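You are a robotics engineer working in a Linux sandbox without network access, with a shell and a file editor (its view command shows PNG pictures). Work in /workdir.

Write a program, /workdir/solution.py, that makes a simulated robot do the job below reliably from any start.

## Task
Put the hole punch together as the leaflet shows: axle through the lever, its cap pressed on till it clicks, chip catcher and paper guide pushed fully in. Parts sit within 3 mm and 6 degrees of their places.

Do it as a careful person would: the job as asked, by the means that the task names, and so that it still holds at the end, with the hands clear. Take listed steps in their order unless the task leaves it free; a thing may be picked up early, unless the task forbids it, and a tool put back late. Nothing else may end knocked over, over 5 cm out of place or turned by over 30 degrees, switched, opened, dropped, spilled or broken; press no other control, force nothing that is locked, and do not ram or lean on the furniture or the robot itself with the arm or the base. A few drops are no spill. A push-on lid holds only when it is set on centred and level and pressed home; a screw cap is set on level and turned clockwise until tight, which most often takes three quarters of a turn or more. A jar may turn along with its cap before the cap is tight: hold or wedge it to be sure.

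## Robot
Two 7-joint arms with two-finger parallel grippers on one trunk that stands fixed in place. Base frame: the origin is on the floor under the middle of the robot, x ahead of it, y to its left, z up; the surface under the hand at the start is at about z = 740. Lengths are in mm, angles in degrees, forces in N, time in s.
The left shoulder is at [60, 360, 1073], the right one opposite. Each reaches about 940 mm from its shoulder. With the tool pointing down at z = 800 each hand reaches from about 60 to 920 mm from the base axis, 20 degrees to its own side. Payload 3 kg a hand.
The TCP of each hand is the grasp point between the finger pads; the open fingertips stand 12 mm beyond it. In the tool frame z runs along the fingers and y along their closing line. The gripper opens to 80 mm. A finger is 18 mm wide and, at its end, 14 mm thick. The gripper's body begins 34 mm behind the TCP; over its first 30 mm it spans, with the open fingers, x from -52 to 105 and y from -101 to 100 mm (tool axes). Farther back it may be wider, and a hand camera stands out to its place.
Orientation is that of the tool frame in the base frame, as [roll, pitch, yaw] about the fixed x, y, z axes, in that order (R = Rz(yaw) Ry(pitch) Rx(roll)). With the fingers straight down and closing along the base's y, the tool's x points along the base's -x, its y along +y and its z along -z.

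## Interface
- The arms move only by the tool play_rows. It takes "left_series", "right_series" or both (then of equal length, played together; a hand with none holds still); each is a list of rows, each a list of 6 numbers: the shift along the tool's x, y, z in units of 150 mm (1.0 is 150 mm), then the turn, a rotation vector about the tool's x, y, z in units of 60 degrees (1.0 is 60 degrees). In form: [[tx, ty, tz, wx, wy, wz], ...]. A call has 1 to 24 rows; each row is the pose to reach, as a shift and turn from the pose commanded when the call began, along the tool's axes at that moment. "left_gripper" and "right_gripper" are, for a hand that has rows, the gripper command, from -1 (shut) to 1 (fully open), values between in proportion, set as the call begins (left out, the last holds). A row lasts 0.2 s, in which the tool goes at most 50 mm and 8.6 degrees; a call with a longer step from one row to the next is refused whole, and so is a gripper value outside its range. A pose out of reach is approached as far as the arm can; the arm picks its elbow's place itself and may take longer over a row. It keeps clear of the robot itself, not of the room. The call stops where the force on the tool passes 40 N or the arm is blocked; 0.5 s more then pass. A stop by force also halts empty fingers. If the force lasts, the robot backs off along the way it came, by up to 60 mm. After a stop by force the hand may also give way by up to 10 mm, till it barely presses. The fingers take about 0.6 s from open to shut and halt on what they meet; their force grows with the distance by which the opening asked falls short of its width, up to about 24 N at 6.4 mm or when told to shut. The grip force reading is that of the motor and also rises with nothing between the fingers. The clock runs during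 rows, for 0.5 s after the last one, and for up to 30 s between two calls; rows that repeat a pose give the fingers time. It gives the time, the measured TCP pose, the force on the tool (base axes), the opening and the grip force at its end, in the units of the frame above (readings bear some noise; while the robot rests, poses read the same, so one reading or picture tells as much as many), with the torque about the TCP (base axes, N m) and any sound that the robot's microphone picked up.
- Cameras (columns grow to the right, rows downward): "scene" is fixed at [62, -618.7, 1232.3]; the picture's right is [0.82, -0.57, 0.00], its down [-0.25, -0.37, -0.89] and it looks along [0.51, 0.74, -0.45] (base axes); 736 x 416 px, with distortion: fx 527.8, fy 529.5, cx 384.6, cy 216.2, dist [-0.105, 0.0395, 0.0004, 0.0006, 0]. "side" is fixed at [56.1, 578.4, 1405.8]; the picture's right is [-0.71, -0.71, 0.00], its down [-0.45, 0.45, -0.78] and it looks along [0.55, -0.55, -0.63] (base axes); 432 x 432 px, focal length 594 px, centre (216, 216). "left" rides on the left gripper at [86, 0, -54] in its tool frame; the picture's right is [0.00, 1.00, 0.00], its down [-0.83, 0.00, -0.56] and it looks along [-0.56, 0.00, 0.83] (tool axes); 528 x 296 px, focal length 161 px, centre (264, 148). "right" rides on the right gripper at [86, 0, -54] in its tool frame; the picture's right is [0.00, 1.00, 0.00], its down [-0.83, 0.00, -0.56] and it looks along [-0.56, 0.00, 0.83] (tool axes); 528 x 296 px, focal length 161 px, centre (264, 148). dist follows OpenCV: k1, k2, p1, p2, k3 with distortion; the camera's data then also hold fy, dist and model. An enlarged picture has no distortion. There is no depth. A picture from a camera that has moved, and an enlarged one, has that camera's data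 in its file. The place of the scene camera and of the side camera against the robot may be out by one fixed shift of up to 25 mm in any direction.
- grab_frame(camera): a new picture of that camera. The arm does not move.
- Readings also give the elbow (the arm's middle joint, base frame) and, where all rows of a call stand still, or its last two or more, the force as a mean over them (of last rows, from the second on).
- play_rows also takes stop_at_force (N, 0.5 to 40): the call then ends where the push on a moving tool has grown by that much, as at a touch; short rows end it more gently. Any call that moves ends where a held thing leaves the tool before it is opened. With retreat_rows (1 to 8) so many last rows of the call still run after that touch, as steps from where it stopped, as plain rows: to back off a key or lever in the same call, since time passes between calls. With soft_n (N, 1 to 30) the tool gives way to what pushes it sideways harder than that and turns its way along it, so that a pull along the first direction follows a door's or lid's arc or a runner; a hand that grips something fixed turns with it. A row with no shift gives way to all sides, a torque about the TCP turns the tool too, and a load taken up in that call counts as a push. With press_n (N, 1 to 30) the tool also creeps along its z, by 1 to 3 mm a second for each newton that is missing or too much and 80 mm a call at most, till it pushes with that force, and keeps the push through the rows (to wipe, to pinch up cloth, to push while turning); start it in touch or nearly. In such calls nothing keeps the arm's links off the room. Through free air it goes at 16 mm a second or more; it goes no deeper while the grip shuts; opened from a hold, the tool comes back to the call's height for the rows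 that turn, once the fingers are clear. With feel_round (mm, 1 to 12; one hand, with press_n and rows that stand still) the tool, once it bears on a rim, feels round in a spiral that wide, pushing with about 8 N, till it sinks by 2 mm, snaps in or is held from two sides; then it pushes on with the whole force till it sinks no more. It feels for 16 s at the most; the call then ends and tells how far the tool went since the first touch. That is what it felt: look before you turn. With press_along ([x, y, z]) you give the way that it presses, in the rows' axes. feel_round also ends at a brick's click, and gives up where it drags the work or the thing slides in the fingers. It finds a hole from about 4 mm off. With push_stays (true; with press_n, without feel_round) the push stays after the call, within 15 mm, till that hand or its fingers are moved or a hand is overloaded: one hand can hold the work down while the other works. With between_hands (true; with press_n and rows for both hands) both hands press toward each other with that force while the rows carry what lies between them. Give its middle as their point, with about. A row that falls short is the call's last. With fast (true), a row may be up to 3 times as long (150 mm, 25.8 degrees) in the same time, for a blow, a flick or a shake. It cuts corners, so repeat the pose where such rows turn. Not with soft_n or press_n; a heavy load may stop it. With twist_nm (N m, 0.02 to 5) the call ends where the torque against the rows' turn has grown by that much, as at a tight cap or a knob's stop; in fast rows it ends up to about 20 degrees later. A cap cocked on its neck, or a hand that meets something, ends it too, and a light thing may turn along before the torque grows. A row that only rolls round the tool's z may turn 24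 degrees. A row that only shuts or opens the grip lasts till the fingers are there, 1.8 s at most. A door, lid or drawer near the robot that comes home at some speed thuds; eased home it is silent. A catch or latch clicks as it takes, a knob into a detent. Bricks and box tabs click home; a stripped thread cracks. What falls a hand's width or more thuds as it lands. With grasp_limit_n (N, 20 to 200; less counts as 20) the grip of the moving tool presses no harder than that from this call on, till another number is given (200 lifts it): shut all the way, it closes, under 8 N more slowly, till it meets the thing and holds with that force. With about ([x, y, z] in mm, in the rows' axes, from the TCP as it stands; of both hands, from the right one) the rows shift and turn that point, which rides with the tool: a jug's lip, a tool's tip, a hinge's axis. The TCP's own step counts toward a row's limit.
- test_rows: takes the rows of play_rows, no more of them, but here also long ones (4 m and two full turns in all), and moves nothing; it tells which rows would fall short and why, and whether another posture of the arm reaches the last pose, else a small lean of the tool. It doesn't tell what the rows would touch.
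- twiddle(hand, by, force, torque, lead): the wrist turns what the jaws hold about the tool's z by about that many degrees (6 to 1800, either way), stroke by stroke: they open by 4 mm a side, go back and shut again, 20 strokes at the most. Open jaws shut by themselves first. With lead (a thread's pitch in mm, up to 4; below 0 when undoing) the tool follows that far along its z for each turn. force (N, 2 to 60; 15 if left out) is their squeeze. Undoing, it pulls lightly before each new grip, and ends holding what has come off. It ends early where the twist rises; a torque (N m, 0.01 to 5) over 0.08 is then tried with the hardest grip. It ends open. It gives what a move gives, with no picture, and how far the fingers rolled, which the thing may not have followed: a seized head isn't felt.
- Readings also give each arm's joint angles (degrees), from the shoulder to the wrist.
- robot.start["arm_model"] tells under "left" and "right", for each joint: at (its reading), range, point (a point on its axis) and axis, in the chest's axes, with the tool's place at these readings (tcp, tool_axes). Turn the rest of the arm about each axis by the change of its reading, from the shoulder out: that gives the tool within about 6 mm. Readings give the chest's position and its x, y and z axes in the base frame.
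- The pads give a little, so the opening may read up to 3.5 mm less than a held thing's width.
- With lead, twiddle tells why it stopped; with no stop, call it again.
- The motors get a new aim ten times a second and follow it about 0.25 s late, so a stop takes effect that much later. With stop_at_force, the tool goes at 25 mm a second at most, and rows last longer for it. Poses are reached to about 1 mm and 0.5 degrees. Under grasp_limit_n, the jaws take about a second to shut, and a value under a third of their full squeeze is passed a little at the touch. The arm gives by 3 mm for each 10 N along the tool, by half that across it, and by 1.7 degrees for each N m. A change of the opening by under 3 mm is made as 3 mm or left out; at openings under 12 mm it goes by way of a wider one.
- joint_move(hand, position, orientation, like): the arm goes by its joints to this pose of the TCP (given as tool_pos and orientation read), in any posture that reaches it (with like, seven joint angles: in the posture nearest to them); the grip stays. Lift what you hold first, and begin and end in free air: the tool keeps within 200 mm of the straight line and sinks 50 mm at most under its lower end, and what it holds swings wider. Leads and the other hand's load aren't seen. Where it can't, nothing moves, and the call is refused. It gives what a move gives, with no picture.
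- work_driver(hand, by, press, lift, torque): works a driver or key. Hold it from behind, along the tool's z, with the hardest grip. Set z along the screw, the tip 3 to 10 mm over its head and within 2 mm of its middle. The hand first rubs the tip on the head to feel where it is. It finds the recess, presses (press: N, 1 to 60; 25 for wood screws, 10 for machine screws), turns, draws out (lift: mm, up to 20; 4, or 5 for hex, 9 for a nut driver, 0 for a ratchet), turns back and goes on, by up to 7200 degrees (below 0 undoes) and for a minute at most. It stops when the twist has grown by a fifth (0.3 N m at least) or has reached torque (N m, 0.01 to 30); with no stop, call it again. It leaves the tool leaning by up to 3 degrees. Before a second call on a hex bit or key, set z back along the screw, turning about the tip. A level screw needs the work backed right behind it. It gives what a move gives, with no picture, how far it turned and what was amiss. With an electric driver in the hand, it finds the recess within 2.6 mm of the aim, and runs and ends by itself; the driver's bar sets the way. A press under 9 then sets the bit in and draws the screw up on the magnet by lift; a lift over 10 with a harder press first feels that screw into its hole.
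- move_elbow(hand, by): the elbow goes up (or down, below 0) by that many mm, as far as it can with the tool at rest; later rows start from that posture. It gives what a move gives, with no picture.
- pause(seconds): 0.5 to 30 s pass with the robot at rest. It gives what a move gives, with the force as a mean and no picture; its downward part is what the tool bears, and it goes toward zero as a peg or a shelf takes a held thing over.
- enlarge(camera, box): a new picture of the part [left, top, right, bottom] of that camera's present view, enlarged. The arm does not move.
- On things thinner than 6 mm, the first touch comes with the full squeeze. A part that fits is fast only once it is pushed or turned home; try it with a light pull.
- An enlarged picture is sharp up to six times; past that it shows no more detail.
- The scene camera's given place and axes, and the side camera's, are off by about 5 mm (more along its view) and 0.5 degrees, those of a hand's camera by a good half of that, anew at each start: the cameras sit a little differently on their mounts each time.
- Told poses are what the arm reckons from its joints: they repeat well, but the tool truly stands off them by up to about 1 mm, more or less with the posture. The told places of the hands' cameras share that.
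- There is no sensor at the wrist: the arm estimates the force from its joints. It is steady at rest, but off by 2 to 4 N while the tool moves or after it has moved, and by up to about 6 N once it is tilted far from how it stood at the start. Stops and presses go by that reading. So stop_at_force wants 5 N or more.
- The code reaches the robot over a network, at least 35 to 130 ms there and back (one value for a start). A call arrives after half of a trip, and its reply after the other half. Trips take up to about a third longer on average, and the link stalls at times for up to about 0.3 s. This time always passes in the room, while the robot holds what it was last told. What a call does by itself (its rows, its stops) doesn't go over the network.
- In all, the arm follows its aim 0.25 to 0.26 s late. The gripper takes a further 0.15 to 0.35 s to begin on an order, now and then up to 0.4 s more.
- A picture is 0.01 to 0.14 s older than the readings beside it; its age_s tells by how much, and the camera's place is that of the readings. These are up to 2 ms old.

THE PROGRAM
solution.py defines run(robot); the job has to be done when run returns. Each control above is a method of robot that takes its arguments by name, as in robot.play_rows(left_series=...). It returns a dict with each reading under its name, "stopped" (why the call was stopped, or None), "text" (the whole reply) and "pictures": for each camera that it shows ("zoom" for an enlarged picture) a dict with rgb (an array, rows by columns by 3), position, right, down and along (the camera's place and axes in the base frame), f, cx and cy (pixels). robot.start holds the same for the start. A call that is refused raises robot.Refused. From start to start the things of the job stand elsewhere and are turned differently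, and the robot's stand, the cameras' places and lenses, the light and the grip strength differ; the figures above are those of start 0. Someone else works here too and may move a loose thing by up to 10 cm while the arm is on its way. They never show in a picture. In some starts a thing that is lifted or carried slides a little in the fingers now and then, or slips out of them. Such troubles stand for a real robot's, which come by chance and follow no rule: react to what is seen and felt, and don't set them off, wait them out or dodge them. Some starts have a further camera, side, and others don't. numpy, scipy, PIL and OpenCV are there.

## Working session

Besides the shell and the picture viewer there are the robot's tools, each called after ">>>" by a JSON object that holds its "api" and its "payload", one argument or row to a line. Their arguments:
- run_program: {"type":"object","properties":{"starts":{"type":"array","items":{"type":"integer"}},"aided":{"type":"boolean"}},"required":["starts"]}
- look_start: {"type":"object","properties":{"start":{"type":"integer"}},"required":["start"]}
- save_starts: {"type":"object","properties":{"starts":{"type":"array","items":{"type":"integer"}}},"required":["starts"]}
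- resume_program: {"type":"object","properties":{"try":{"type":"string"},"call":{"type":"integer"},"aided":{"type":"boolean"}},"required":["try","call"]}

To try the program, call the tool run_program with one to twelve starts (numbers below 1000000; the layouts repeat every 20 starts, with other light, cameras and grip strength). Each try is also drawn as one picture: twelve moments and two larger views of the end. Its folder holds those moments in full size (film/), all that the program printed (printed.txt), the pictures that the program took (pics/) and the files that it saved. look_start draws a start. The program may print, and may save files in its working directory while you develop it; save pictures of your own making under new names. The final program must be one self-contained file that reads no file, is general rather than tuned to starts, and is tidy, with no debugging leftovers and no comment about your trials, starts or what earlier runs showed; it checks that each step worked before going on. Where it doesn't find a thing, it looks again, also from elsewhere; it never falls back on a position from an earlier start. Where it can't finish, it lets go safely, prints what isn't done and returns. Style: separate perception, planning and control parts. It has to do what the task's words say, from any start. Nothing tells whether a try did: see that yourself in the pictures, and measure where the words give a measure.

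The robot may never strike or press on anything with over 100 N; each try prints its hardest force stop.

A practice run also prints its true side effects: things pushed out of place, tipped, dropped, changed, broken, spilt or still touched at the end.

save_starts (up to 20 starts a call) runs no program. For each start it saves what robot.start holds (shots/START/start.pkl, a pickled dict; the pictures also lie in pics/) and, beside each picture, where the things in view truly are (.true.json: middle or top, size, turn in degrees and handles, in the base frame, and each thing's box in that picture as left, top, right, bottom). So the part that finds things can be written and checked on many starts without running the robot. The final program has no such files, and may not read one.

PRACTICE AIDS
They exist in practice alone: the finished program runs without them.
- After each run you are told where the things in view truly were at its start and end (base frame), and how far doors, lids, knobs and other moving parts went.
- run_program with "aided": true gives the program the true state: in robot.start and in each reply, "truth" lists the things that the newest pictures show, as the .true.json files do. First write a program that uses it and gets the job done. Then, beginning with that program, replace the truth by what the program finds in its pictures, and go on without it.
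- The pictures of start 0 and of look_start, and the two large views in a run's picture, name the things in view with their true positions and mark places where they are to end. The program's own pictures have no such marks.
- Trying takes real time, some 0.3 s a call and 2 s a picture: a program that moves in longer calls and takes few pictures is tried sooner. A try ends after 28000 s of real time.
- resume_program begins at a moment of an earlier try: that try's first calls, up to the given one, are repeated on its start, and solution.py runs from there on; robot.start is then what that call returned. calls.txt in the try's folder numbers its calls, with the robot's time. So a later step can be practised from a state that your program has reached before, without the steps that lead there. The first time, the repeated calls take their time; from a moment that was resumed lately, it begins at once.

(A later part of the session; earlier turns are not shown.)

```bash
cd /workdir/dev; awk -F'[[|]' '$2+0>=490 && $2+0<=504 || $2+0>=528 && $2+0<=545' ../runs/032_start176/trace.txt | sed 's/  */ /g; s/\[ /[/g; s/ \]/]/g' | cut -c1-260 | grep -v "share\|angles\|'by': 300" | head -40; cat src/30_kinematics.py; cat src/32_clearance.py
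```

```text
[490|1352] call right {'stop_at_force': 12} stopped: None ['right hand out of reach, approached as far as the arm can: row 1 (row 1: joint 5, 6 at its end (1 is at the shoulder); short by 18.0 mm and 0.0 degrees)'] [570.4 -215.4 823.3] F [-0.3 0.5 -0.9] Fo [1.
[491|1378] call right {'stop_at_force': 12} stopped: None ['right hand out of reach, approached as far as the arm can: row 11 (row 11: joint 6, 7 at its end (1 is at the shoulder); short by 8.0 mm and 3.0 degrees)'] [704.9 -291.9 1079.9] F [-0.4 0.3 -1.] Fo [1
[494|1383] elbow right [-53. 46. 74. 88. 157. -33. -209.] q[-53 46 74 88 157 -33 -209] d[71 84 -113] gap 582
[494|1383] MISS right [-306.34 18.05 -61.17 -3.92 -65.14 -15.79] [-0.5 0.2 -1.] q[-53 46 74 88 157 -33 -209] d[71 84 -113] gap 582
[494|1383] NOROUTE right [705 -292 1080] lean50@40 yaw41 -> [430 -440 1100] lean15@-155 yaw25 q[-53 46 74 88 157 -33 -209] d[71 84 -113] gap 582
[494|1383] NOROUTE right [705 -292 1080] lean50@40 yaw41 -> [430 -440 1100] lean15@-155 yaw25 q[-53 46 74 88 157 -33 -209] d[71 84 -113] gap 582
[494|1384] NOROUTE right [705 -292 1080] lean50@40 yaw41 -> [430 -440 1100] lean15@-155 yaw25 q[-53 46 74 88 157 -33 -209] d[71 84 -113] gap 582
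[495|1386] call right {'stop_at_force': 12} stopped: None [] [704.9 -291.9 1079.8] F [-0.5 0.2 -0.9] Fo [1.4 0.1 -0.3] w 30.4
[496|1398] call right {'stop_at_force': 12} stopped: None ['right hand out of reach, approached as far as the arm can: row 9 (row 9: joint 6, 7 at its end (1 is at the shoulder); short by 7.0 mm and 3.0 degrees)'] [754.8 -295.3 1123.7] F [0.4 -0.3 -1.4] Fo [2.
[499|1402] elbow right [-53. 58. 90. 85. 126. -32. -208.] q[-53 58 90 85 126 -32 -208] d[85 41 -83] gap 605
[499|1402] MISS right [-337.19 -6.08 -114.88 11.91 -75.31 -30.16] [0.4 -0.4 -1.2] q[-53 58 90 85 126 -32 -208] d[85 41 -83] gap 605
[499|1403] NOROUTE right [755 -295 1124] lean60@35 yaw59 -> [430 -440 1100] lean15@-155 yaw25 q[-53 58 90 85 126 -32 -208] d[85 41 -83] gap 605
[499|1403] NOROUTE right [755 -295 1124] lean60@35 yaw59 -> [430 -440 1100] lean15@-155 yaw25 q[-53 58 90 85 126 -32 -208] d[85 41 -83] gap 605
[500|1406] call right {'stop_at_force': 12} stopped: None [] [754.7 -295.3 1123.7] F [0.5 -0.4 -1.3] Fo [2. 0. 0.4] w 30.4
[501|1413] call right {'stop_at_force': 12} stopped: None ['right hand out of reach, approached as far as the arm can: row 6 (row 6: joint 6, 7 at its end (1 is at the shoulder); short by 17.0 mm and 7.0 degrees)'] [780.5 -218.2 1107.8] F [0.2 -0.4 -2.1] Fo [1
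[504|1418] elbow right [-44. 67. 95. 84. 105. -32. -208.] q[-44 67 95 84 105 -32 -208] d[86 11 -62] gap 560
[504|1418] MISS right [-395.22 52.8 -114.39 19.16 -79.29 -42.95] [-0.4 0. -1.4] q[-44 67 95 84 105 -32 -208] d[86 11 -62] gap 560
[504|1418] NOROUTE right [780 -218 1108] lean65@38 yaw74 -> [430 -440 1100] lean15@-155 yaw25 q[-44 67 95 84 105 -32 -208] d[86 11 -62] gap 560
[504|1419] NOROUTE right [780 -218 1108] lean65@38 yaw74 -> [430 -440 1100] lean15@-155 yaw25 q[-44 67 95 84 105 -32 -208] d[86 11 -62] gap 560
[528|1488] elbow right [-27. 68. 90. 85. 93. -22. -210.] q[-27 66 88 85 94 -20 -209] d[74 -15 -34] gap 415
[528|1488] MISS right [-460.05 237.55 -110.64 25.51 -87.53 -64.53] [0.2 -0.8 -1.5] q[-27 66 88 85 94 -20 -209] d[74 -15 -34] gap 415
[528|1488] SETBACK the arm does not get home
[529|1492] call right {} stopped: None ['right hand out of reach, approached as far as the arm can: row 4 (row 4: joint 7 at its end (1 is at the shoulder); short by 9.0 mm and 3.0 degrees)'] [726.6 -9.9 1054.8] F [-1. 0.8 -1.5] Fo [0.9 0.8 -0.3] w 30.4
[532|1496] elbow right [-25. 64. 85. 90. 90. -26. -209.] q[-25 62 84 90 91 -24 -209] d[70 -12 -31] gap 385
[532|1496] MISS right [248.98 116.1 -272.02 67.01 5.25 62.74] [-0.7 0.1 -0.3] q[-25 62 84 90 91 -24 -209] d[70 -12 -31] gap 385
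[533|1499] call right {} stopped: None ['right hand out of reach, approached as far as the arm can: row 2 (row 2: joint 7 at its end (1 is at the shoulder); short by 16.0 mm and 4.0 degrees)'] [722.9 -14.6 1056.1] F [-0.6 -0.4 -0.3] Fo [0.7 0.4 -0.1] w 30.4
[536|1503] elbow right [-26. 62. 84. 90. 92. -25. -209.] q[-26 62 85 90 92 -25 -209] d[71 -9 -34] gap 388
[536|1503] MISS right [-441.6 261.49 -72.57 29.77 -77.74 -73.39] [-0.4 -0.3 -0.4] q[-26 62 85 90 92 -25 -209] d[71 -9 -34] gap 388
[537|1506] call right {} stopped: None ['right hand out of reach, approached as far as the arm can: row 4 (row 4: joint 6, 7 at its end (1 is at the shoulder); short by 22.0 mm and 5.0 degrees)'] [695.4 -51.7 1058.9] F [0.8 -0.6 -1.1] Fo [0.8 0.7 -0.1] w 30.4
[540|1511] elbow right [-31. 62. 89. 94. 100. -33. -209.] q[-31 62 89 94 99 -33 -209] d[75 10 -53] gap 414
[540|1511] MISS right [-401.66 239.49 -64.76 23.24 -71.9 -69.02] [0.6 -0.6 -1.1] q[-31 62 89 94 99 -33 -209] d[75 10 -53] gap 414
[541|1513] call right {'stop_at_force': 12} stopped: None [] [695.6 -51.9 1058.6] F [0.5 -0.5 -1.] Fo [0.7 0.6 0.1] w 30.4
[542|1547] call right {'stop_at_force': 12} stopped: None [] [428.6 -438.8 1100.3] F [0.5 0.4 -0.2] Fo [2. 0.4 -0.2] w 30.4
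[545|1561] call right {'stop_at_force': 6} stopped: None [] [478.2 105.8 764.9] F [1. 0.3 3.4] Fo [2.6 0.2 -0.1] w 30.4


# ======================================================================================================================
# Planning: kinematics
# ======================================================================================================================

class Kinematics:
    """One arm's joints, worked for many postures at once."""

    EASY = np.array([0, 10, 0, 110, 0, 60, -45.0])
    PULL = np.array([0.4, 0, 1, 0, 0.6, 0.1, 0.05])
    ARM_BALLS = ((1, 2, 0.5, 75), (1, 2, 1, 75), (3, 4, 0, 75), (3, 4, 0.25, 70), (3, 4, 0.5, 65), (3, 4, 0.75, 65), (3, 4, 1, 70))
    HAND_BALLS = np.array([(0, 0, -215, 65), (0, 0, -140, 52), (-15, 0, -72, 48), (4, 62, -72, 55), (4, -62, -72, 55),
                           (92, 0, -68, 28), (0, 20, -12, 26), (0, -20, -12, 26)], float)

    def __init__(self, start, hand):
        model = start["arm_model"][hand]
        chest = pose(start["chest position"], np.array(start["chest axes"], float).T)
        self.zero = np.array(model["at"], float)
        self.low, self.high = np.array(model["range"], float).T
        self.anchors = apply(chest, model["point"])
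        self.axes = unit(np.array(model["axis"], float) @ chest[:3, :3].T)
        self.tool = chest @ pose(model["tcp"], Rotation.from_matrix(np.array(model["tool_axes"], float).T).as_matrix())

    def forward(self, angles):
        """Tool poses, and the joints' anchor points and axes."""
        turns = np.radians(angles - self.zero)
        rotation, shift = np.tile(np.eye(3), (len(angles), 1, 1)), np.zeros((len(angles), 3))
        anchors, axes = [], []
        for anchor, axis, angle in zip(self.anchors, self.axes, turns.T):
            anchors.append(rotation @ anchor + shift)
            axes.append(rotation @ axis)
            cross = np.cross(np.eye(3), axis)
            rotation = rotation @ (np.eye(3) + np.sin(angle)[:, None, None] * cross
                                   + (1 - np.cos(angle))[:, None, None] * (cross @ cross))
            shift = anchors[-1] - rotation @ anchor
        tools = np.tile(np.eye(4), (len(angles), 1, 1))
        tools[:, :3, :3], tools[:, :3, 3] = rotation, shift
        return tools @ self.tool, np.stack(anchors, axis=1), np.stack(axes, axis=1)

    def balls(self, angles, load=None):
        """The centres (for each posture) and the radii of balls that enclose the arm, the hand and its load."""
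        tools, anchors, _ = self.forward(np.atleast_2d(angles))
        links = [anchors[:, a] + share * (anchors[:, b] - anchors[:, a]) for a, b, share, _ in self.ARM_BALLS]
        hand = self.HAND_BALLS
        if load:
            hand = np.vstack([hand, np.insert(apply(load.pose, load.shape.skin(25.0)), 3, 0, axis=1)])
        centres = hand[:, :3] @ tools[:, :3, :3].transpose(0, 2, 1) + tools[:, None, :3, 3]
        radii = np.r_[[ball[3] for ball in self.ARM_BALLS], hand[:, 3]]
        return np.concatenate([np.stack(links, axis=1), centres], axis=1), radii

    def solve(self, targets, angles, rounds=26):
        """Postures for the target poses, found from the given ones, and whether each reaches its target."""
        angles = np.array(np.broadcast_to(angles, (len(targets), 7)), float)
        low, high = self.low + 4, self.high - 4
        for step in range(rounds + 1):
            tools, anchors, axes = self.forward(angles)
            twist = Rotation.from_matrix(targets[:, :3, :3] @ tools[:, :3, :3].transpose(0, 2, 1)).as_rotvec()
            error = np.hstack([(targets[:, :3, 3] - tools[:, :3, 3]) / 300, twist])
            if step == rounds:
                return angles, np.linalg.norm(error, axis=1) < 0.004
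            jacobian = np.concatenate([np.cross(axes, tools[:, None, :3, 3] - anchors) / 300, axes], axis=2)
            crowding = np.maximum(low + 25 - angles, 0) - np.maximum(angles - high + 25, 0)
            wish = np.radians(0.12 * self.PULL * (self.EASY - angles) + 0.3 * crowding) * (step < rounds - 4)
            freedom = np.clip(np.minimum(angles - low, high - angles) / 8, 0.05, 1)[..., None]
            left = error - np.einsum("nj,njk->nk", wish, jacobian)
            gram = jacobian.transpose(0, 2, 1) @ (jacobian * freedom) + 1e-3 * np.eye(6)
            change = wish + ((jacobian * freedom) @ np.linalg.solve(gram, left[..., None]))[..., 0]
            change *= np.minimum(1, 0.4 / np.maximum(np.abs(change).max(axis=1, keepdims=True), 1e-9))
            angles = np.clip(angles + np.degrees(change), low, high)

    def strain(self, angles):
        """How awkward postures are: near joint limits, with a straight elbow or wrist, or with the elbow swung aside."""
        room = np.minimum(angles - self.low, self.high - angles)
        return (np.sum(np.maximum(1 - room / 25, 0) ** 2, axis=1) * 2 + np.maximum(1 - (angles[:, 3] - 27) / 25, 0) ** 2
                + 1.5 * np.maximum(1 - angles[:, 5] / 28, 0) ** 2 + (angles[:, 2] / 70) ** 2 + (angles[:, 4] / 130) ** 2
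                + np.maximum(np.abs(angles[:, 4]) / 20 - 5, 0) ** 2)

    def postures(self, targets):
        """The easiest posture for each target, and its strain (infinite where it is out of reach)."""
        seeds = [self.EASY + (0, 0, 0, 0, bend, 0, roll) for bend, roll in ((0, -70), (0, 70), (90, -80), (-90, 80))]
        angles, reached = self.solve(np.tile(targets, (len(seeds), 1, 1)), np.repeat(seeds, len(targets), axis=0))
        strain = np.where(reached, self.strain(angles), np.inf).reshape(len(seeds), -1)
        best = strain.argmin(axis=0), np.arange(len(targets))
        return angles.reshape(len(seeds), -1, 7)[best], strain[best]


# ======================================================================================================================
# Planning: clearance
# ======================================================================================================================

STILL = np.zeros((1, 3))


class Terrain:
    """The heights of everything on the table, also widened by several margins."""

    MARGINS = (1, 3, 7, 18)
    SIZE = np.array([1000, 1400])
    FINGER_COSTS = np.array([np.inf, 0.8, 0.25, 0, 0])
    PALM_COSTS = np.array([np.inf, np.inf, 0.8, 0.25, 0])
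    PALM = np.vstack([SHAPES["palm"].skin(9.0), SHAPES["camera"].skin(7.0)])

    def __init__(self, scene, without=()):
        self.origin = np.round(scene.board[:2, 3] - self.SIZE / 2)
        self.heights = np.full(self.SIZE, scene.table, np.float32)
        np.maximum.at(self.heights, self.cells(scene.clutter), scene.clutter[:, 2])
        self.heights = cv2.dilate(self.heights, np.ones((15, 15)))
        self.heap = self.heights.copy()
        np.maximum.at(self.heights, self.cells(scene.bumps), scene.bumps[:, 2])
        for shape, place in scene.surroundings() + scene.solids(without):
            self.add(shape, place @ pose(-6 * X) if shape is SHAPES["leaflet"] else place)
        discs = [cv2.getStructuringElement(cv2.MORPH_ELLIPSE, (2 * margin + 1,) * 2) for margin in self.MARGINS]
        self.widened = np.dstack([cv2.dilate(self.heights, disc) for disc in discs])

    def cells(self, points):
        return tuple(np.moveaxis(np.clip(points[..., :2] - self.origin + 0.5, 0, self.SIZE - 1).astype(int), -1, 0))

    def add(self, shape, place):
        for planes, rings in zip(shape.planes @ inverse(place), shape.rings):
            rows, columns = (slice(c.min(), c.max() + 1) for c in self.cells(apply(place, np.vstack(rings))))
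            x, y = np.ogrid[rows, columns]
            a, b, c, d = np.unique(planes, axis=0).T[..., None, None]
            c = np.where(np.abs(c) < 1e-4, 1e-4, c)
            levels = -(a * (x + self.origin[0]) + b * (y + self.origin[1]) + d) / c
            top, bottom = np.where(c > 0, levels, np.inf).min(axis=0), np.where(c < 0, levels, -np.inf).max(axis=0)
            self.heights[rows, columns] = np.maximum(self.heights[rows, columns], np.where(top > bottom, top, 0))

    def room(self, points, shifts=STILL):
        """For each shift of the points, how many of the margins they keep from everything."""
        near = points[points[:, 2] + shifts[:, 2].min() < self.widened[self.cells(points)][:, -1]]
        moved = near + shifts[:, None]
        return (moved[..., 2:] > self.widened[self.cells(moved)]).all(axis=1).sum(axis=1)

    def heap_hides(self, points, eye):
        sights = np.linspace(points, eye, 10)[2:]
        return (sights[..., 2] < self.heap[self.cells(sights)]).any(axis=0)

    def hand_costs(self, tool, opening, shifts=STILL):
        """How tight it is for the hand at each shift of a pose; infinite where it would touch."""
        fingers = apply(tool, fingers_shape(round(opening)).skin(5.0))
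        return (self.FINGER_COSTS[self.room(fingers - 1.2 * Z, shifts)]
                + self.PALM_COSTS[self.room(apply(tool, self.PALM) - 4 * Z, shifts)])

    def flat_spots(self, radius, near, count):
        """Places with nothing round them within the radius, the nearest to a point first."""
        steps = cv2.morphologyEx(self.heights, cv2.MORPH_GRADIENT, np.ones((3, 3))) > 0.3
        free = cv2.distanceTransform((~steps).astype(np.uint8), cv2.DIST_L2, 5)[::10, ::10]
        spots = np.argwhere(free > radius) * 10 + self.origin
        for _ in range(count):
            spot = spots[np.linalg.norm(spots - near, axis=1).argmin()]
            yield np.r_[spot, self.heights[self.cells(spot)]]
            spots = spots[np.linalg.norm(spots - spot, axis=1) > 80]


def arm_gaps(arm, angles, other_balls, terrain):
    """For each posture, how far the arm keeps from the other arm's balls and its forearm from the things."""
    (balls, radii), (others, other_radii) = arm.kinematics.balls(angles, arm.load), other_balls
    apart = np.linalg.norm(balls[:, :, None] - others.reshape(-1, 3), axis=3)
    apart -= radii[:, None] + np.tile(other_radii, len(others))
    links = len(Kinematics.ARM_BALLS)
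    rims = balls[:, :links, None] + radii[:links, None, None] * np.array([-Z, X - 0.5 * Z, Y - 0.5 * Z, -Y - 0.5 * Z])
    above = rims[..., 2] - terrain.widened[terrain.cells(rims)][..., -1]
    return np.minimum(apart.min(axis=(1, 2)), above.min(axis=(1, 2)))


def reach_costs(arm, tools, terrain, other_balls=None, least_gap=12):
    """How awkward each tool pose is for the arm; the other arm is parked unless its balls are given."""
    angles, strain = arm.kinematics.postures(tools)
    gaps = arm_gaps(arm, angles, other_balls or arm.other.kinematics.balls(arm.other.parked), terrain)
    leans = np.degrees(np.arccos(np.clip(-tools[:, 2, 2], -1, 1)))
    crowding = np.where(gaps < least_gap, np.inf, 3 * np.maximum(1 - gaps / (least_gap + 70), 0) ** 2)
    for old in arm.shunned:
        strain = strain + 5 * np.exp(-np.sum(((tools - old)[:, :3] / (0.5, 0.5, 0.5, 80)) ** 2, axis=(1, 2)))
    return strain + crowding + 0.5 * (leans / 60) ** 2
```

```bash
cd /workdir/dev; W=150 ./tf 032_start166 94 104;  ls ../runs/032_start166/pics | sed -n '1,400p' | grep -n "^09[5-9]\|^10[0-3]\|^17[4-9]\|^18[0-3]"; cat show.py; grep -n "guide\|left the tool" ../runs/032_start166/trace.txt | grep -v "survey\|share" | cut -c1-200 | tail -12
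```

```text
[94|363] inspect spring True [797.63 127.96 746.65] axis [1. 0.02 -0.] share 0.33
[94|449] plan spring left 2.4 [792 128 754] lean0@-179 yaw1 -> [577 15 762] lean0@180 yaw180 g[16. 0. 7.] STAGING
[102|467] shut left 0.0 22.2
[103|468] SETBACK the spring is not gripped
[104|472] straighten left q[33 -29 -35 135 -22 84 -16] d[-37 -14 14] gap 611
69:095_zoom.json
70:095_zoom.png
71:1012_zoom.json
72:1012_zoom.png
73:1014_zoom.json
74:1014_zoom.png
75:1017_zoom.json
76:1017_zoom.png
77:101_zoom.json
78:101_zoom.png
79:1020_zoom.json
80:1020_zoom.png
81:1024_zoom.json
82:1024_zoom.png
83:1030_zoom.json
84:1030_zoom.png
85:1033_zoom.json
86:1033_zoom.png
87:1035_zoom.json
88:1035_zoom.png
89:1036_zoom.json
90:1036_zoom.png
91:1038_zoom.json
92:1038_zoom.png
93:1039_zoom.json
94:1039_zoom.png
185:175_zoom.json
186:175_zoom.png
187:178_zoom.json
188:178_zoom.png
189:182_zoom.json
190:182_zoom.png
import sys,glob,cv2,numpy as np
run=sorted(glob.glob('/workdir/runs/'+sys.argv[1]+'*'))[-1]
fs=[f for p in sys.argv[2:] for f in sorted(glob.glob(run+'/d'+p+'*.jpg'))]
tiles=[]
for f in fs:
    im=cv2.imread(f)
    for y in range(0,im.shape[0],296):
        for x in range(0,im.shape[1],528):
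            t=im[y:y+296,x:x+528].copy()
            if t.mean()>2:
                cv2.putText(t,f.split('/')[-1][:-4],(3,14),0,0.5,(0,255,255),1);tiles.append(t)
cols=3 if len(tiles)>4 else 2
tiles+=[0*tiles[0]]*(-len(tiles)%cols)
cv2.imwrite('/tmp/m.png',np.vstack([np.hstack(tiles[i:i+cols]) for i in range(0,len(tiles),cols)]));print(len(tiles))
275:[625|2196] SETBACK a move was stopped: stopped in row 9 (left hand): the held thing left the tool; the commanded pose is now the measured one
498:[1046|3466] plan guide left 1.2 [579 420 765] lean0@-177 yaw-151 -> [639 283 769] lean0@-89 yaw-89 g[137.4   0.   17. ] short 0
502:[1058|3616] SETBACK a move was stopped: stopped in row 5 (left hand): the held thing left the tool; the commanded pose is now the measured one
```

```bash
cd /workdir/dev; awk -F'[[|]' '$2+0>=470 && $2+0<=490' ../runs/032_start176/trace.txt | sed 's/  */ /g; s/\[ /[/g; s/ \]/]/g' | cut -c1-250 | grep -v "share\|'by': 300" | head -20; awk -F'[[|]' '$2+0>=94 && $2+0<=103' ../runs/032_start166/trace.txt | sed 's/  */ /g; s/\[ /[/g; s/ \]/]/g' | cut -c1-200; sed -n '95,104p' ../runs/032_start166/calls.txt; python3 show.py 032_start166 094 09[5-9] 173 17[4-9] 256
```

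```text
[472|1286] face right [496 -248 893] lean13@-40 yaw-40 q[-24 1 38 150 -28 24 80] d[34 -1 1] gap 481
[475|1295] face right [539 -281 900] lean2@-20 yaw160 q[-45 9 53 141 -16 32 -138] d[55 -14 10] gap 520
[476|1304] plan catcher right 3.7 [486 -250 764] lean19@50 yaw-33 -> [699 -78 775] lean0@91 yaw91 g[123. 0. 23.] short 45
[480|1322] angles [-18.1 21.9 38.2 146.5 80.6 -2.7 -31.8] [-40.6 -26.9 28.7 136.8 3. 78.9 -41.9] gap 508
[480|1322] elbow right [-32. 24. 47. 154. 38. -9. 4.] q[-18 22 38 146 81 -3 -32] d[27 -8 4] gap 508
[486|1331] shut right 30.4 38.0
[489|1343] call right {} stopped: None ['right hand out of reach, approached as far as the arm can: row 10 (row 10: joint 5, 6 at its end (1 is at the shoulder); short by 7.0 mm and 3.0 degrees)'] [571.8 -214.5 814.5] F [0.5 0.6 -1.] Fo [2.3 0.7 0.] 
[489|1343] angles [-4.8 42.1 24.3 98.9 163.7 -32.9 -171.3] [-40.6 -26.9 28.6 136.8 3. 78.9 -41.9] gap 514
[489|1343] MISS right [47.79 129.34 -39.52 0.96 -12.89 73.89] [0.5 0.6 -1.] q[-5 42 24 99 164 -33 -171] d[19 142 -150] gap 514
[489|1344] NOROUTE right [572 -214 814] lean12@50 yaw17 -> [430 -440 1100] lean15@-155 yaw25 q[-5 42 24 99 164 -33 -171] d[19 142 -150] gap 514
[489|1345] NOROUTE right [572 -214 814] lean12@50 yaw17 -> [430 -440 1100] lean15@-155 yaw25 q[-5 42 24 99 164 -33 -171] d[19 142 -150] gap 514
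[489|1346] NOROUTE right [572 -214 814] lean12@50 yaw17 -> [430 -440 1100] lean15@-155 yaw25 q[-5 42 24 99 164 -33 -171] d[19 142 -150] gap 514
[490|1352] call right {'stop_at_force': 12} stopped: None ['right hand out of reach, approached as far as the arm can: row 1 (row 1: joint 5, 6 at its end (1 is at the shoulder); short by 18.0 mm and 0.0 degrees)'] [570.4 -215.4 823.3] F [-0.3 0.5 -0
[490|1352] angles [-5.6 40.7 25.1 100.1 163.6 -32.6 -171.1] [-40.6 -26.8 28.6 136.8 3. 78.9 -41.9] gap 512
[94|363] inspect spring True [797.63 127.96 746.65] axis [1. 0.02 -0.] share 0.33
[94|449] plan spring left 2.4 [792 128 754] lean0@-179 yaw1 -> [577 15 762] lean0@180 yaw180 g[16. 0. 7.] STAGING
[101|467] reach left [0.06 -0.52 0.56 0.2 -0.07 -0.07] F [-0.3 1. -0.7]
[102|467] shut left 0.0 22.2
[103|468] SETBACK the spring is not gripped
95 197.4 s play_rows
96 199.7 s play_rows
97 199.8 s enlarge
98 200.8 s play_rows
99 202.6 s play_rows
100 203.5 s play_rows
101 204.5 s play_rows
102 206.1 s play_rows
103 207.8 s play_rows
104 212.7 s play_rows
9
```

View /tmp/m.png

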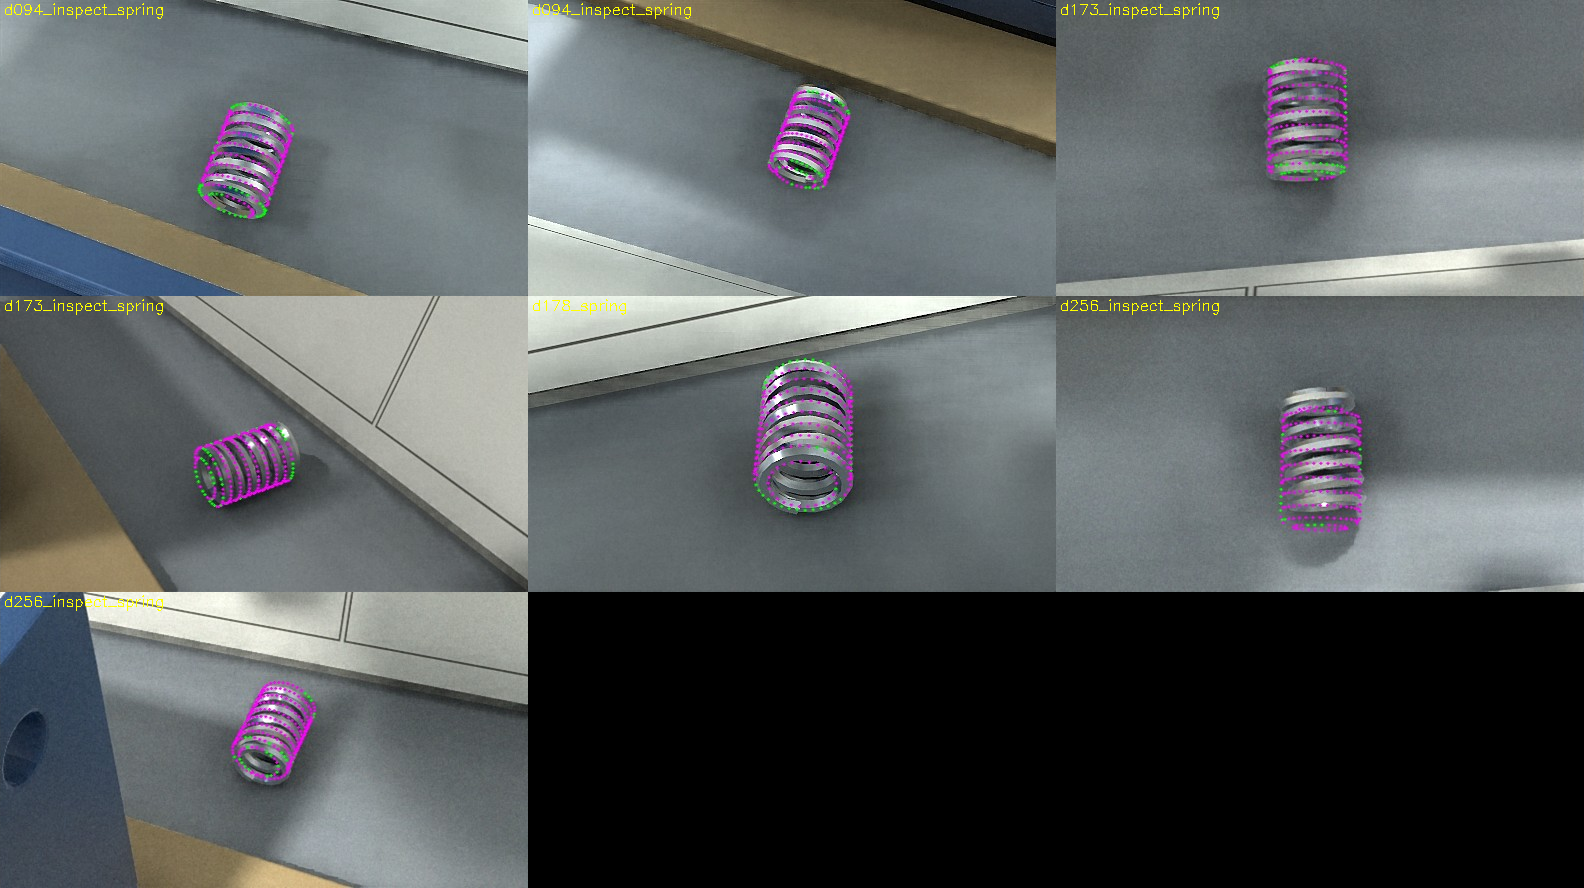

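```bash
cd /workdir/dev; n=$(grep "SETBACK the pin does not" ../runs/032_start175/trace.txt | cut -d'|' -f1 | tr -d '['); W=185 ./tf 032_start175 $((n-95)) $((n+1)) | grep -v touch; echo; for s in 160 161 162 164 168 170 175 176 179; do echo $s NOTIN $(grep -c "NOT IN" ../runs/032_start$s/trace.txt) PECK $(grep -c PECK ../runs/032_start$s/trace.txt) MISS $(grep -c MISS ../runs/032_start$s/trace.txt); done
```

```text
[236|671] shut left 15.0 23.6
[247|699] measure dframe [-1.36 -0.42 -0.35 0.05 0.1 -0.02] dload [0.9 0.09 -1.23 -0.11 -0.03 -0.02] part [15.43 40.61 81.94 0. 0.01 1.] 0.47
[255|708] measure dframe [0.11 -0.05 0.03 0. -0.01 0.05] dload [-0. 0. -0. -0. -0.01 -0.] part [15.1 40.28 68.7 0. -0. 1.] 0.44
[263|718] measure dframe [-0.11 -0.01 -0.05 -0. -0.01 0.02] dload [-0. 0. -0. -0. -0.01 -0.] part [15.96 40.48 49.88 -0. 0. 1.] 0.51
[267|723] call left {'stop_at_force': 8} stopped: stopped in row 7 ( [] [638.5 172.1 834.4] F [-0.1 -3. -2.2] Fo [0.2 1.5 0.5] w 15.0
[267|723] NOT IN
[268|725] text ['hardest press of base, trunk or arm so far: 43 N']
[269|726] text ['hardest press of base, trunk or arm so far: 43 N']
[270|727] text ['hardest press of base, trunk or arm so far: 43 N']
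[272|735] text ['hardest press of base, trunk or arm so far: 43 N']
[273|736] text ['hardest press of base, trunk or arm so far: 43 N']
[275|741] text ['hardest press of base, trunk or arm so far: 43 N']
[276|742] text ['hardest press of base, trunk or arm so far: 43 N']
[277|744] measure dframe [-0.09 0.13 -0.48 0.03 0.12 -0.07] dload [-0.11 0.05 0.07 -0.07 -0.2 -0.03] part [14.37 40.1 81.25 0. 0. 1.] 0.48
[278|746] text ['hardest press of base, trunk or arm so far: 43 N']
[279|746] text ['hardest press of base, trunk or arm so far: 43 N']
[280|747] text ['hardest press of base, trunk or arm so far: 43 N']
[281|748] text ['hardest press of base, trunk or arm so far: 43 N']
[282|749] text ['hardest press of base, trunk or arm so far: 43 N']
[283|750] text ['hardest press of base, trunk or arm so far: 43 N']
[285|751] measure dframe [-0.06 -0.21 -0.07 -0. -0.01 -0.01] dload [0. -0. -0. 0. -0. -0.] part [15.4 39.51 68.76 -0. -0.01 1.] 0.45
[286|752] text ['hardest press of base, trunk or arm so far: 43 N']
[287|753] text ['hardest press of base, trunk or arm so far: 43 N']
[288|755] text ['hardest press of base, trunk or arm so far: 43 N']
[289|757] text ['hardest press of base, trunk or arm so far: 43 N']
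[290|758] text ['hardest press of base, trunk or arm so far: 43 N']
[291|758] text ['hardest press of base, trunk or arm so far: 43 N']
[293|760] measure dframe [0.18 0.08 0.03 -0.01 -0.01 0.04] dload [-0. 0. -0. -0. -0.01 -0.] part [14.59 39.48 49.43 -0. -0.01 1.] 0.45
[294|761] text ['hardest press of base, trunk or arm so far: 43 N']
[295|762] text ['hardest press of base, trunk or arm so far: 43 N']
[296|763] text ['hardest press of base, trunk or arm so far: 43 N']
[297|766] call left {'stop_at_force': 8} stopped: stopped in row 7 ( [] [638.3 171.8 837.3] F [-0.1 -2.5 -2.] Fo [1.7 1. -0.5] w 15.0
[297|766] NOT IN
[298|768] text ['hardest press of base, trunk or arm so far: 43 N']
[299|770] text ['hardest press of base, trunk or arm so far: 43 N']
[300|771] text ['hardest press of base, trunk or arm so far: 43 N']
[302|777] text ['hardest press of base, trunk or arm so far: 43 N']
[303|779] text ['hardest press of base, trunk or arm so far: 43 N']
[305|784] text ['hardest press of base, trunk or arm so far: 43 N']
[306|786] text ['hardest press of base, trunk or arm so far: 43 N']
[307|788] measure dframe [0.2 0.24 -0.49 0.02 0.11 -0.04] dload [0.11 0.03 0.06 -0.05 -0.09 -0.04] part [15.19 39.72 81.68 -0. -0. 1.] 0.48
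[308|789] text ['hardest press of base, trunk or arm so far: 43 N']
[309|790] text ['hardest press of base, trunk or arm so far: 43 N']
[310|791] text ['hardest press of base, trunk or arm so far: 43 N']
[311|792] text ['hardest press of base, trunk or arm so far: 43 N']
[312|793] text ['hardest press of base, trunk or arm so far: 43 N']
[313|794] text ['hardest press of base, trunk or arm so far: 43 N']
[315|797] measure dframe [0.17 -0.16 -0.15 -0. -0.01 0.03] dload [-0. -0. -0. -0. -0.01 -0.] part [13.97 39.85 68.8 0. -0.01 1.] 0.45
[316|798] text ['hardest press of base, trunk or arm so far: 43 N']
[317|800] text ['hardest press of base, trunk or arm so far: 43 N']
[318|801] text ['hardest press of base, trunk or arm so far: 43 N']
[319|802] text ['hardest press of base, trunk or arm so far: 43 N']
[320|803] text ['hardest press of base, trunk or arm so far: 43 N']
[321|804] text ['hardest press of base, trunk or arm so far: 43 N']
[323|807] measure dframe [-0.06 -0.13 0.05 -0. -0.02 -0.02] dload [-0. -0. -0. 0. -0.01 -0.] part [15.35 40.58 49.18 -0. -0. 1.] 0.51
[324|808] text ['hardest press of base, trunk or arm so far: 43 N']
[325|810] call left {'stop_at_force': 8} stopped: stopped in row 6 ( [] [638.6 171.8 825.6] F [-0.4 -3.7 -0.3] Fo [-0.6 0.5 0.9] w 15.0
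[325|810] NOT IN
[325|810] SETBACK the pin does not go in
[326|811] text ['hardest press of base, trunk or arm so far: 50 N']

160 NOTIN 0 PECK 0 MISS 3
161 NOTIN 0 PECK 0 MISS 5
162 NOTIN 0 PECK 0 MISS 1
164 NOTIN 0 PECK 0 MISS 0
168 NOTIN 0 PECK 0 MISS 12
170 NOTIN 0 PECK 0 MISS 4
175 NOTIN 3 PECK 0 MISS 5
176 NOTIN 1 PECK 0 MISS 15
179 NOTIN 0 PECK 0 MISS 4
```

```bash
cd /workdir/dev; cat src/20_edges.py
```

```text
# ======================================================================================================================
# Perception: pictures and the fitting of shapes to their edges
# ======================================================================================================================

CHANCE = 0.2
DRIFT, STEADY = np.repeat([1.0, 0.15], 3), np.repeat([0.2, 0.1], 3)


def sample(image, pixels):
    """The image's values at a two-dimensional array of pixels."""
    return cv2.remap(image, pixels.astype(np.float32), None, cv2.INTER_LINEAR, borderMode=cv2.BORDER_REPLICATE)


def tint(name, rgb):
    """Whether colours, balanced so that the table is grey, are of the named kind."""
    red, green, blue = np.moveaxis(rgb + 0.04, -1, 0)
    if name == "red":
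        return (red > 1.7 * green) & (red > 1.7 * blue)
    if name == "gold":
        return (blue < 0.56 * green) & (green > 0.66 * red)
    if name == "blue":
        return (blue > 1.45 * red) & (blue > 1.15 * green)
    if name == "teal":
        return (green > 1.45 * red) & (blue < 1.15 * green)
    if name == "steel":
        return (red < 1.35 * blue) & (green < 1.25 * blue)
    plain = np.abs(np.log(red / blue)) + np.abs(np.log(green ** 2 / red / blue)) < 0.42
    return plain & (green < 0.62) if name == "black" else plain


def grain(rgb):
    """How the grain of a picture grows with its brightness."""
    return np.sqrt(rgb.mean(axis=-1) + 8) / 8


def edge_field(rgb):
    """Each pixel's edge as a complex number: its strength (0 to 1), and twice the angle of its normal."""
    slopes = np.gradient(rgb, axis=1) + 1j * np.gradient(rgb, axis=0)
    doubled = (slopes ** 2).sum(axis=2) / grain(rgb) ** 2
    size = np.abs(doubled).astype(np.float32)
    field = doubled / (cv2.dilate(size, np.ones((3, 3))) + max(20 * np.median(size), 6))
    return (cv2.GaussianBlur(np.dstack([field.real, field.imag]), (0, 0), 0.7) @ (1, 1j)).astype(np.complex64)


def hidden(points, eye, blockers, own=None):
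    """Whether any of the shapes, other than the points' own, lies between each point and the eye."""
    result = np.zeros(len(points), bool)
    rays = unit(points - eye)
    for shape, place in blockers:
        middle = apply(place, shape.middle) - eye
        near = np.flatnonzero(np.linalg.norm(np.cross(rays, middle), axis=1) < shape.extent)
        if shape is not own and len(near):
            back = inverse(place)
            result[near] |= shape.hides(apply(back, points[near]), apply(back, eye))
    return result


class Layer:
    """An image in which edges are sought."""

    def __init__(self, rgb):
        self.rgb, self.fields = rgb, {}
        self.smooth = cv2.GaussianBlur(rgb, (0, 0), 0.8)
        slope = np.linalg.norm(cv2.blur(self.smooth[:, 2:] - self.smooth[:, :-2], (1, 5)), axis=2) / 2
        self.noise = max(float(np.percentile(slope / grain(self.smooth[:, 1:-1]), 40)), 0.3)

    def edges(self, shrink):
        """The edge field of the picture made smaller by a whole factor."""
        if shrink not in self.fields:
            height, width = np.array(self.rgb.shape[:2]) // shrink
            small = cv2.resize(self.rgb[:height * shrink, :width * shrink], (width, height), interpolation=cv2.INTER_AREA)
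            self.fields[shrink] = edge_field(cv2.GaussianBlur(small, (0, 0), 0.8))
        return self.fields[shrink]

    def edges_near(self, pixels, normals, reach, stride):
        """Offsets and strengths (0 to 1) of the edges that cross each normal within a reach, at a stride of pixels."""
        if ("smooth", stride) not in self.fields:
            self.fields["smooth", stride] = cv2.GaussianBlur(self.rgb, (0, 0), 0.8 * stride)
        count = int(np.ceil(reach / stride)) + 2
        steps = np.arange(-count, count + 1) * stride
        sideways = normals[:, None, ::-1] * (stride, -stride)
        lines = pixels[:, None] + normals[:, None] * steps[:, None]
        profile = sum(sample(self.fields["smooth", stride], lines + k * sideways) for k in (-2.4, -1.2, 0, 1.2, 2.4))
        slope = np.linalg.norm(profile[:, 2:] - profile[:, :-2], axis=2) / 10
        before, here, after = slope[:, :-2], slope[:, 1:-1], slope[:, 2:]
        peak = (here >= before) & (here > after)
        offsets = steps[2:-2] + np.where(peak, 0.5 * stride * (before - after) / np.minimum(before - 2 * here + after, -1e-6), 0)
        contrast = np.maximum(here / self.noise / grain(profile[:, 2:-2] / 5) - 1.8, 0)
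        return offsets, peak * contrast / (contrast + 3)


class View(Layer):
    """A picture, its camera, and the shapes that are known to stand in its way.

    `tools` holds both hands' poses at that time; pictures from one posture of an arm have the same `station`.
    """

    def __init__(self, picture, camera=None, tools=None, station=None, blockers=()):
        super().__init__(np.asarray(picture["rgb"], np.float32))
        self.camera, self.tools, self.station, self.blockers = camera, tools, station, blockers
        self.focal = picture["f"]
        self.centre = np.array([picture["cx"], picture["cy"]]) - 0.5
        self.size = np.array(self.rgb.shape[1::-1])

    @property
    def matte(self):
        """The picture without narrow gleams and with its brightness evened out, so that shadows fade and colours stay."""
        if "matte" not in self.fields:
            shade, disc = self.rgb.mean(axis=2), cv2.getStructuringElement(cv2.MORPH_ELLIPSE, (int(self.focal / 50) | 1,) * 2)
            dull = np.minimum(shade + 1, 1.1 * cv2.morphologyEx(cv2.GaussianBlur(shade, (0, 0), 0.7), cv2.MORPH_OPEN, disc) + 3)
            self.fields["matte"] = Layer(self.rgb * (dull / (shade + 1) * (110 / (dull + 10)) ** 0.65)[..., None])
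        return self.fields["matte"]

    def tinted(self, name):
        if name not in self.fields:
            self.fields[name] = cv2.blur(tint(name, self.smooth / self.grey).astype(np.float32), (3, 3))
        return self.fields[name]

    def pixels(self, local):
        return self.centre + self.focal * local[..., :2] / np.maximum(local[..., 2:], 1e-3)

    def project(self, points):
        return self.pixels(apply(inverse(self.camera), points))

    def holds(self, pixels, border=3):
        return np.all((pixels >= border) & (pixels <= self.size - 1 - border), axis=-1)

    def rays(self, pixels):
        flat = (np.asarray(pixels, float) - self.centre) / self.focal
        return unit(np.concatenate([flat, np.ones_like(flat[..., :1])], axis=-1) @ self.camera[:3, :3].T)

    def on_level(self, pixels, height):
        """Where the pixels' rays meet a horizontal plane."""
        rays, eye = self.rays(pixels), self.camera[:3, 3]
        return eye + rays * (height - eye[2]) / np.minimum(rays[..., 2:], -1e-3)

    def grey(self):
        """The colour that the most nearly neutral part of the picture has."""
        pixels = self.smooth[::6, ::6].reshape(-1, 3) + 1
        cast = np.ptp(np.log(pixels), axis=1)
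        return np.median(pixels[cast <= max(0.3, np.percentile(cast, 10))], axis=0)


class Outline:
    """The edge samples of a shape that a view shows."""

    def __init__(self, view, shape, relative):
        """`relative` is the shape's pose in the camera's frame."""
        self.view, self.layer = view, view.matte if shape.shiny else view
        self.shape, self.relative = shape, relative
        eye = inverse(relative)[:3, 3]
        points = shape.edge_points(eye)
        local = apply(relative, points)
        pixels = view.pixels(local)
        tangents = (view.pixels(local + 0.01 * shape.tangents @ relative[:3, :3].T) - pixels) / 0.01
        length = np.linalg.norm(tangents, axis=1) * local[:, 2] / view.focal
        chosen = np.flatnonzero(view.holds(pixels) & (local[:, 2] > 20) & (length > 0.25))
        chosen = chosen[~shape.hides(points[chosen], eye)]
        self.chosen = chosen[~hidden(apply(view.camera, local[chosen]), view.camera[:3, 3], view.blockers, shape)]
        self.points, self.pixels = points[self.chosen], pixels[self.chosen]
        self.normals = unit(tangents[self.chosen, ::-1] * (1, -1))
        self.sharp = self.chosen < shape.sharp
        self.lengths = length[self.chosen] * shape.spacing
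        self.scale = view.focal / (np.median(local[self.chosen, 2]) if len(self.chosen) else 200)

    def slide(self, radius, colour=None):
        """Slides the outline by up to so many mm: the most evidence for it, the share of it seen there, and the shift."""
        if len(self.chosen) < 5:
            return 0.0, 0.0, np.zeros(2)
        shrink = max(1, round(self.scale / 1.8))
        steps = np.arange(-int(radius * self.scale / shrink), int(radius * self.scale / shrink) + 1)
        shifts = np.array(list(itertools.product(steps, steps)))
        shares, length = self.edge_shares(self.pixels + shrink * shifts[:, None], shrink)
        if colour:
            filled, area = self.colour_shares(shifts * shrink, colour)
            shares = shares * np.minimum(1, filled / (0.45 if colour in ("grey", "steel") else 0.75))
            length = length + (0 if colour in ("grey", "steel") else 0.3 * area * filled)
        evidence = (shares - CHANCE) * length
        best = evidence.argmax()
        return evidence[best], shares[best], shifts[best] * shrink

    def colour_shares(self, shifts, colour):
        """For each shift, the share of the shape's area that has the colour; and that area."""
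        cell = max(2.0, self.shape.extent / 15)
        local = apply(self.relative, self.shape.skin(cell))
        pixels = self.view.pixels(local)
        blocked = hidden(apply(self.view.camera, local), self.view.camera[:3, 3], self.view.blockers, self.shape)
        pixels = pixels[self.view.holds(pixels) & ~blocked]
        pixels = pixels[np.unique(np.round(pixels / self.scale / cell) @ (1, 1j), return_index=True)[1]]
        if not len(pixels):
            return np.zeros(len(shifts)), 0.0
        pixels = pixels.mean(axis=0) + 0.92 * (pixels - pixels.mean(axis=0))
        return sample(self.view.tinted(colour), pixels + shifts[:, None]).mean(axis=1), len(pixels) * cell ** 2

    def edge_shares(self, pixels, shrink):
        """For each placing of the samples, the share of the outline that edges bear out; and the outline's length.

        Edges along and across the outline's main direction must both be there, so that a mere line counts little.
        """
        field = self.layer.edges(shrink)
        spots = np.clip((pixels + 0.5) / shrink, 0, np.array(field.shape[::-1]) - 1).astype(int)
        apart = (self.pixels[:, None] - self.pixels) / self.scale
        twins = np.exp(-np.einsum("ijk,ik->ij", apart, self.normals) ** 2 - (apart ** 2).sum(axis=2) / 16)
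        crowd = twins * (self.normals @ self.normals.T) ** 2 @ self.lengths / (4 * np.sqrt(np.pi))
        weights = self.lengths / np.maximum(crowd, 1)
        doubled = (self.normals @ (1, -1j)) ** 2
        lengthwise = (1 + np.cos(np.angle(doubled) - np.angle(weights @ doubled))) / 2
        support = (field[spots[..., 1], spots[..., 0]] * doubled).real
        shares = [np.maximum(support @ (weights * part), 0) / (weights @ part + 1) for part in (lengthwise, 1 - lengthwise)]
        length = weights @ np.where(self.sharp, 1, 0.4)
        return np.sqrt(shares[0] * shares[1]) * weights.sum() / max(length, 1e-6), length


class Sighting(Outline):
    """An outline with each sample matched to an edge of the picture."""

    def __init__(self, view, shape, relative, distance):
        """Edges are sought within the distance, in mm."""
        super().__init__(view, shape, relative)
        stride = max(1, round(2 * self.scale / shape.detail) / 2)
        self.reach = reach = max(distance * self.scale, 2.5 * stride)
        self.offsets = self.strengths = np.zeros(0)
        if len(self.chosen):
            offsets, strengths = self.layer.edges_near(self.pixels, self.normals, reach, stride)
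            best = np.argmax(strengths * np.exp(-0.5 * (offsets / (0.6 * reach)) ** 2), axis=1)[:, None]
            self.offsets = np.take_along_axis(offsets, best, 1)[:, 0]
            self.strengths = np.take_along_axis(strengths, best, 1)[:, 0] * self.sharp

    def misses(self, shape, relative):
        """How far, in pixels, the samples are from their edges with the shape at this pose."""
        points = shape.edge_points(inverse(relative)[:3, 3], self.chosen)
        moved = self.view.pixels(apply(relative, points)) - self.pixels
        return np.sum(moved * self.normals, axis=1) - self.offsets


def fit_edges(arrange, spreads, distances, start=None):
    """Finds the numbers that lay shapes onto the edges of pictures.

    `arrange(numbers)` lists (view, shape, pose in the camera's frame); `spreads` tell how far from zero each number
    is expected to be; `distances` are how far edges are sought in each round.
    """
    spreads = np.asarray(spreads, float)
    numbers = np.zeros(len(spreads)) if start is None else np.array(start, float)
    for distance in distances:
        items = arrange(numbers)
        sightings = [Sighting(*item, distance) for item in items]
        misses = np.concatenate([-s.offsets for s in sightings])
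        strengths = np.concatenate([s.strengths * s.shape.trust for s in sightings])
        reach = np.concatenate([np.full(len(s.offsets), s.reach) for s in sightings])
        columns = []
        for probe in np.eye(len(numbers)) * 0.01:
            moved = [s.misses(new[1], new[2]) if new[1] is not old[1] or np.any(new[2] != old[2]) else -s.offsets
                     for s, old, new in zip(sightings, items, arrange(numbers + probe))]
            columns.append((np.concatenate(moved) - misses) / 0.01)
        slopes = np.array(columns).T
        step = np.zeros(len(numbers))
        for scale in (0.8, 0.45, 0.3):
            weights = strengths / (1 + ((misses + slopes @ step) / (scale * reach)) ** 2) ** 2 / (0.7 + 0.35 * reach) ** 2
            normal = slopes.T @ (slopes * weights[:, None]) + np.diag(spreads ** -2.0)
            step = -np.linalg.solve(normal, slopes.T @ (weights * misses) + numbers / spreads ** 2)
        numbers = numbers + step
    return numbers


def grid(limits, steps):
    axes = [np.arange(-int(limit / step), int(limit / step) + 1) * step for limit, step in zip(limits, steps)]
    return np.array(list(itertools.product(*axes)))


class Body:
    """A shape whose pose is sought; with a hand, the pose is relative to that hand's tool.

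    The spreads tell how far it may be off along and about the axes of the base, at the shape's middle, or of the tool.
    """

    def __init__(self, shape, place, spreads, hand=None):
        self.shape, self.pose, self.spreads, self.hand = shape, place, spreads, hand

    def moved(self, six):
        pivot = np.zeros(3) if self.hand else apply(self.pose, self.shape.middle)
        return shifted(nudge(six) @ shifted(self.pose, -pivot), pivot)

    def carrier(self, view):
        """The frame in which the pose is given, as seen from the view's camera."""
        return inverse(view.camera) @ (view.tools[self.hand] if self.hand else np.eye(4))

    def outline(self, view):
        return Outline(view, self.shape, self.carrier(view) @ self.pose)

    def search(self, views, limits, steps, blur, doubt=0.05):
        """Tries a grid of poses, as `choose` does; `doubt` is the share of the evidence that is lost at each limit."""
        sixes = grid(limits, steps)
        weights = np.exp(-doubt * np.sum((sixes / np.maximum(limits, 1)) ** 2, axis=1))
        return self.choose(views, np.array([self.moved(six) for six in sixes]), blur, weights)

    def choose(self, views, poses, blur, weights=1.0):
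        """Moves to the best of the poses; edges count within about `blur` mm.

        Returns the three best that are well apart, each with the evidence for it.
        """
        evidence, found = np.zeros(len(poses)), []
        for view in views:
            outline = self.outline(view)
            if len(outline.chosen) >= 5:
                relative = self.carrier(view) @ poses
                pixels = view.pixels(outline.points @ relative[:, :3, :3].transpose(0, 2, 1) + relative[:, None, :3, 3])
                shares, length = outline.edge_shares(pixels, max(1, round(outline.scale * blur / 1.5)))
                evidence += shares * length
        evidence, corners = evidence * weights, poses[:, :3] @ np.insert(self.shape.corners[::3], 3, 1, axis=1).T
        while len(found) < 3 and evidence.max() >= 0:
            best = evidence.argmax()
            found.append((poses[best], evidence[best]))
            evidence[np.linalg.norm(corners - corners[best], axis=1).max(axis=1) < 3 * blur] = -1
        self.pose = found[0][0]
        return found

    def has_slid(self, before, after):
        """Whether the edges on the body differ between two pictures from the camera of the hand that holds it."""
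        points = apply(self.pose, self.shape.skin(max(1.0, self.shape.extent / 40)))
        for view in (before, after):
            local = apply(self.carrier(view), points)
            blocked = hidden(apply(view.camera, local), view.camera[:3, 3], view.blockers, self.shape)
            points = points[view.holds(view.pixels(local)) & ~blocked]
        if len(points) < 20:
            return True

        def edges(view, slide):
            local = apply(self.carrier(view) @ nudge(slide), points)
            shrink = max(1, round(view.focal / np.median(local[:, 2]) / 3))
            field = view.edges(shrink)
            return unit(sample(np.dstack([field.real, field.imag]), (view.pixels(local)[None] + 0.5) / shrink - 0.5).ravel())

        slides = [(x, 0, z, 0, swing, 0) for x, z, swing in itertools.product((0, -1.5, 1.5), (0, -1.5, 1.5), (0, -2, 2))]
        likeness = np.array([edges(after, slide) for slide in slides]) @ edges(before, slides[0])
        return likeness[0] < max(0.55, likeness.max() - 0.04)

    def support(self, views):
        """The length of the outline that the pictures bear out, and the length that is in view."""
        outlines = [self.outline(view) for view in views]
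        lengths = [outline.lengths.sum() for outline in outlines]
        return np.dot([outline.slide(0.6)[1] for outline in outlines], lengths), max(sum(lengths), 30)

    def share(self, views):
        """The share of the visible outline that the pictures bear out."""
        return operator.truediv(*self.support(views))


def register(views, body, trusted):
    """Shifts the body, and the camera of each station but the trusted one, until all views show it in one place."""
    outlines, views, shifts = [body.outline(view) for view in views], [copy.copy(view) for view in views], {}
    for station in {view.station for view in views}:
        best = max((outline for outline in outlines if outline.view.station == station), key=lambda o: o.lengths.sum())
        evidence, _, shift = best.slide(4.0)
        shifts[station] = (evidence > 5) * best.view.camera[:3, :2] @ shift / best.scale
    body.pose = shifted(body.pose, shifts[trusted])
    for view in views:
        view.camera = shifted(view.camera, shifts[trusted] - shifts[view.station])
    return views


def refine(views, bodies, distances, trusted=None):
    """Fits bodies to pictures together, and returns the views with their cameras corrected.

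    A camera's place is off a little with each posture of its arm; the trusted station is the reference.
    """
    stations = list(dict.fromkeys(view.station for view in views))
    carriers = [[body.carrier(view) for body in bodies] for view in views]

    def arrange(numbers):
        sixes = numbers.reshape(-1, 6)
        places = [body.moved(six) for body, six in zip(bodies, sixes)]
        drifts = dict(zip(stations, map(nudge, sixes[len(bodies):])))
        return [(view, body.shape, drifts[view.station] @ carrier @ place)
                for view, row in zip(views, carriers) for body, carrier, place in zip(bodies, row, places)]

    spreads = [body.spreads for body in bodies] + [STEADY if station == trusted else DRIFT for station in stations]
    sixes = fit_edges(arrange, np.concatenate(spreads), distances).reshape(-1, 6)
    for body, six in zip(bodies, sixes):
        body.pose = body.moved(six)
    views = [copy.copy(view) for view in views]
    for view in views:
        view.camera = view.camera @ inverse(nudge(sixes[len(bodies) + stations.index(view.station)]))
    return views
```

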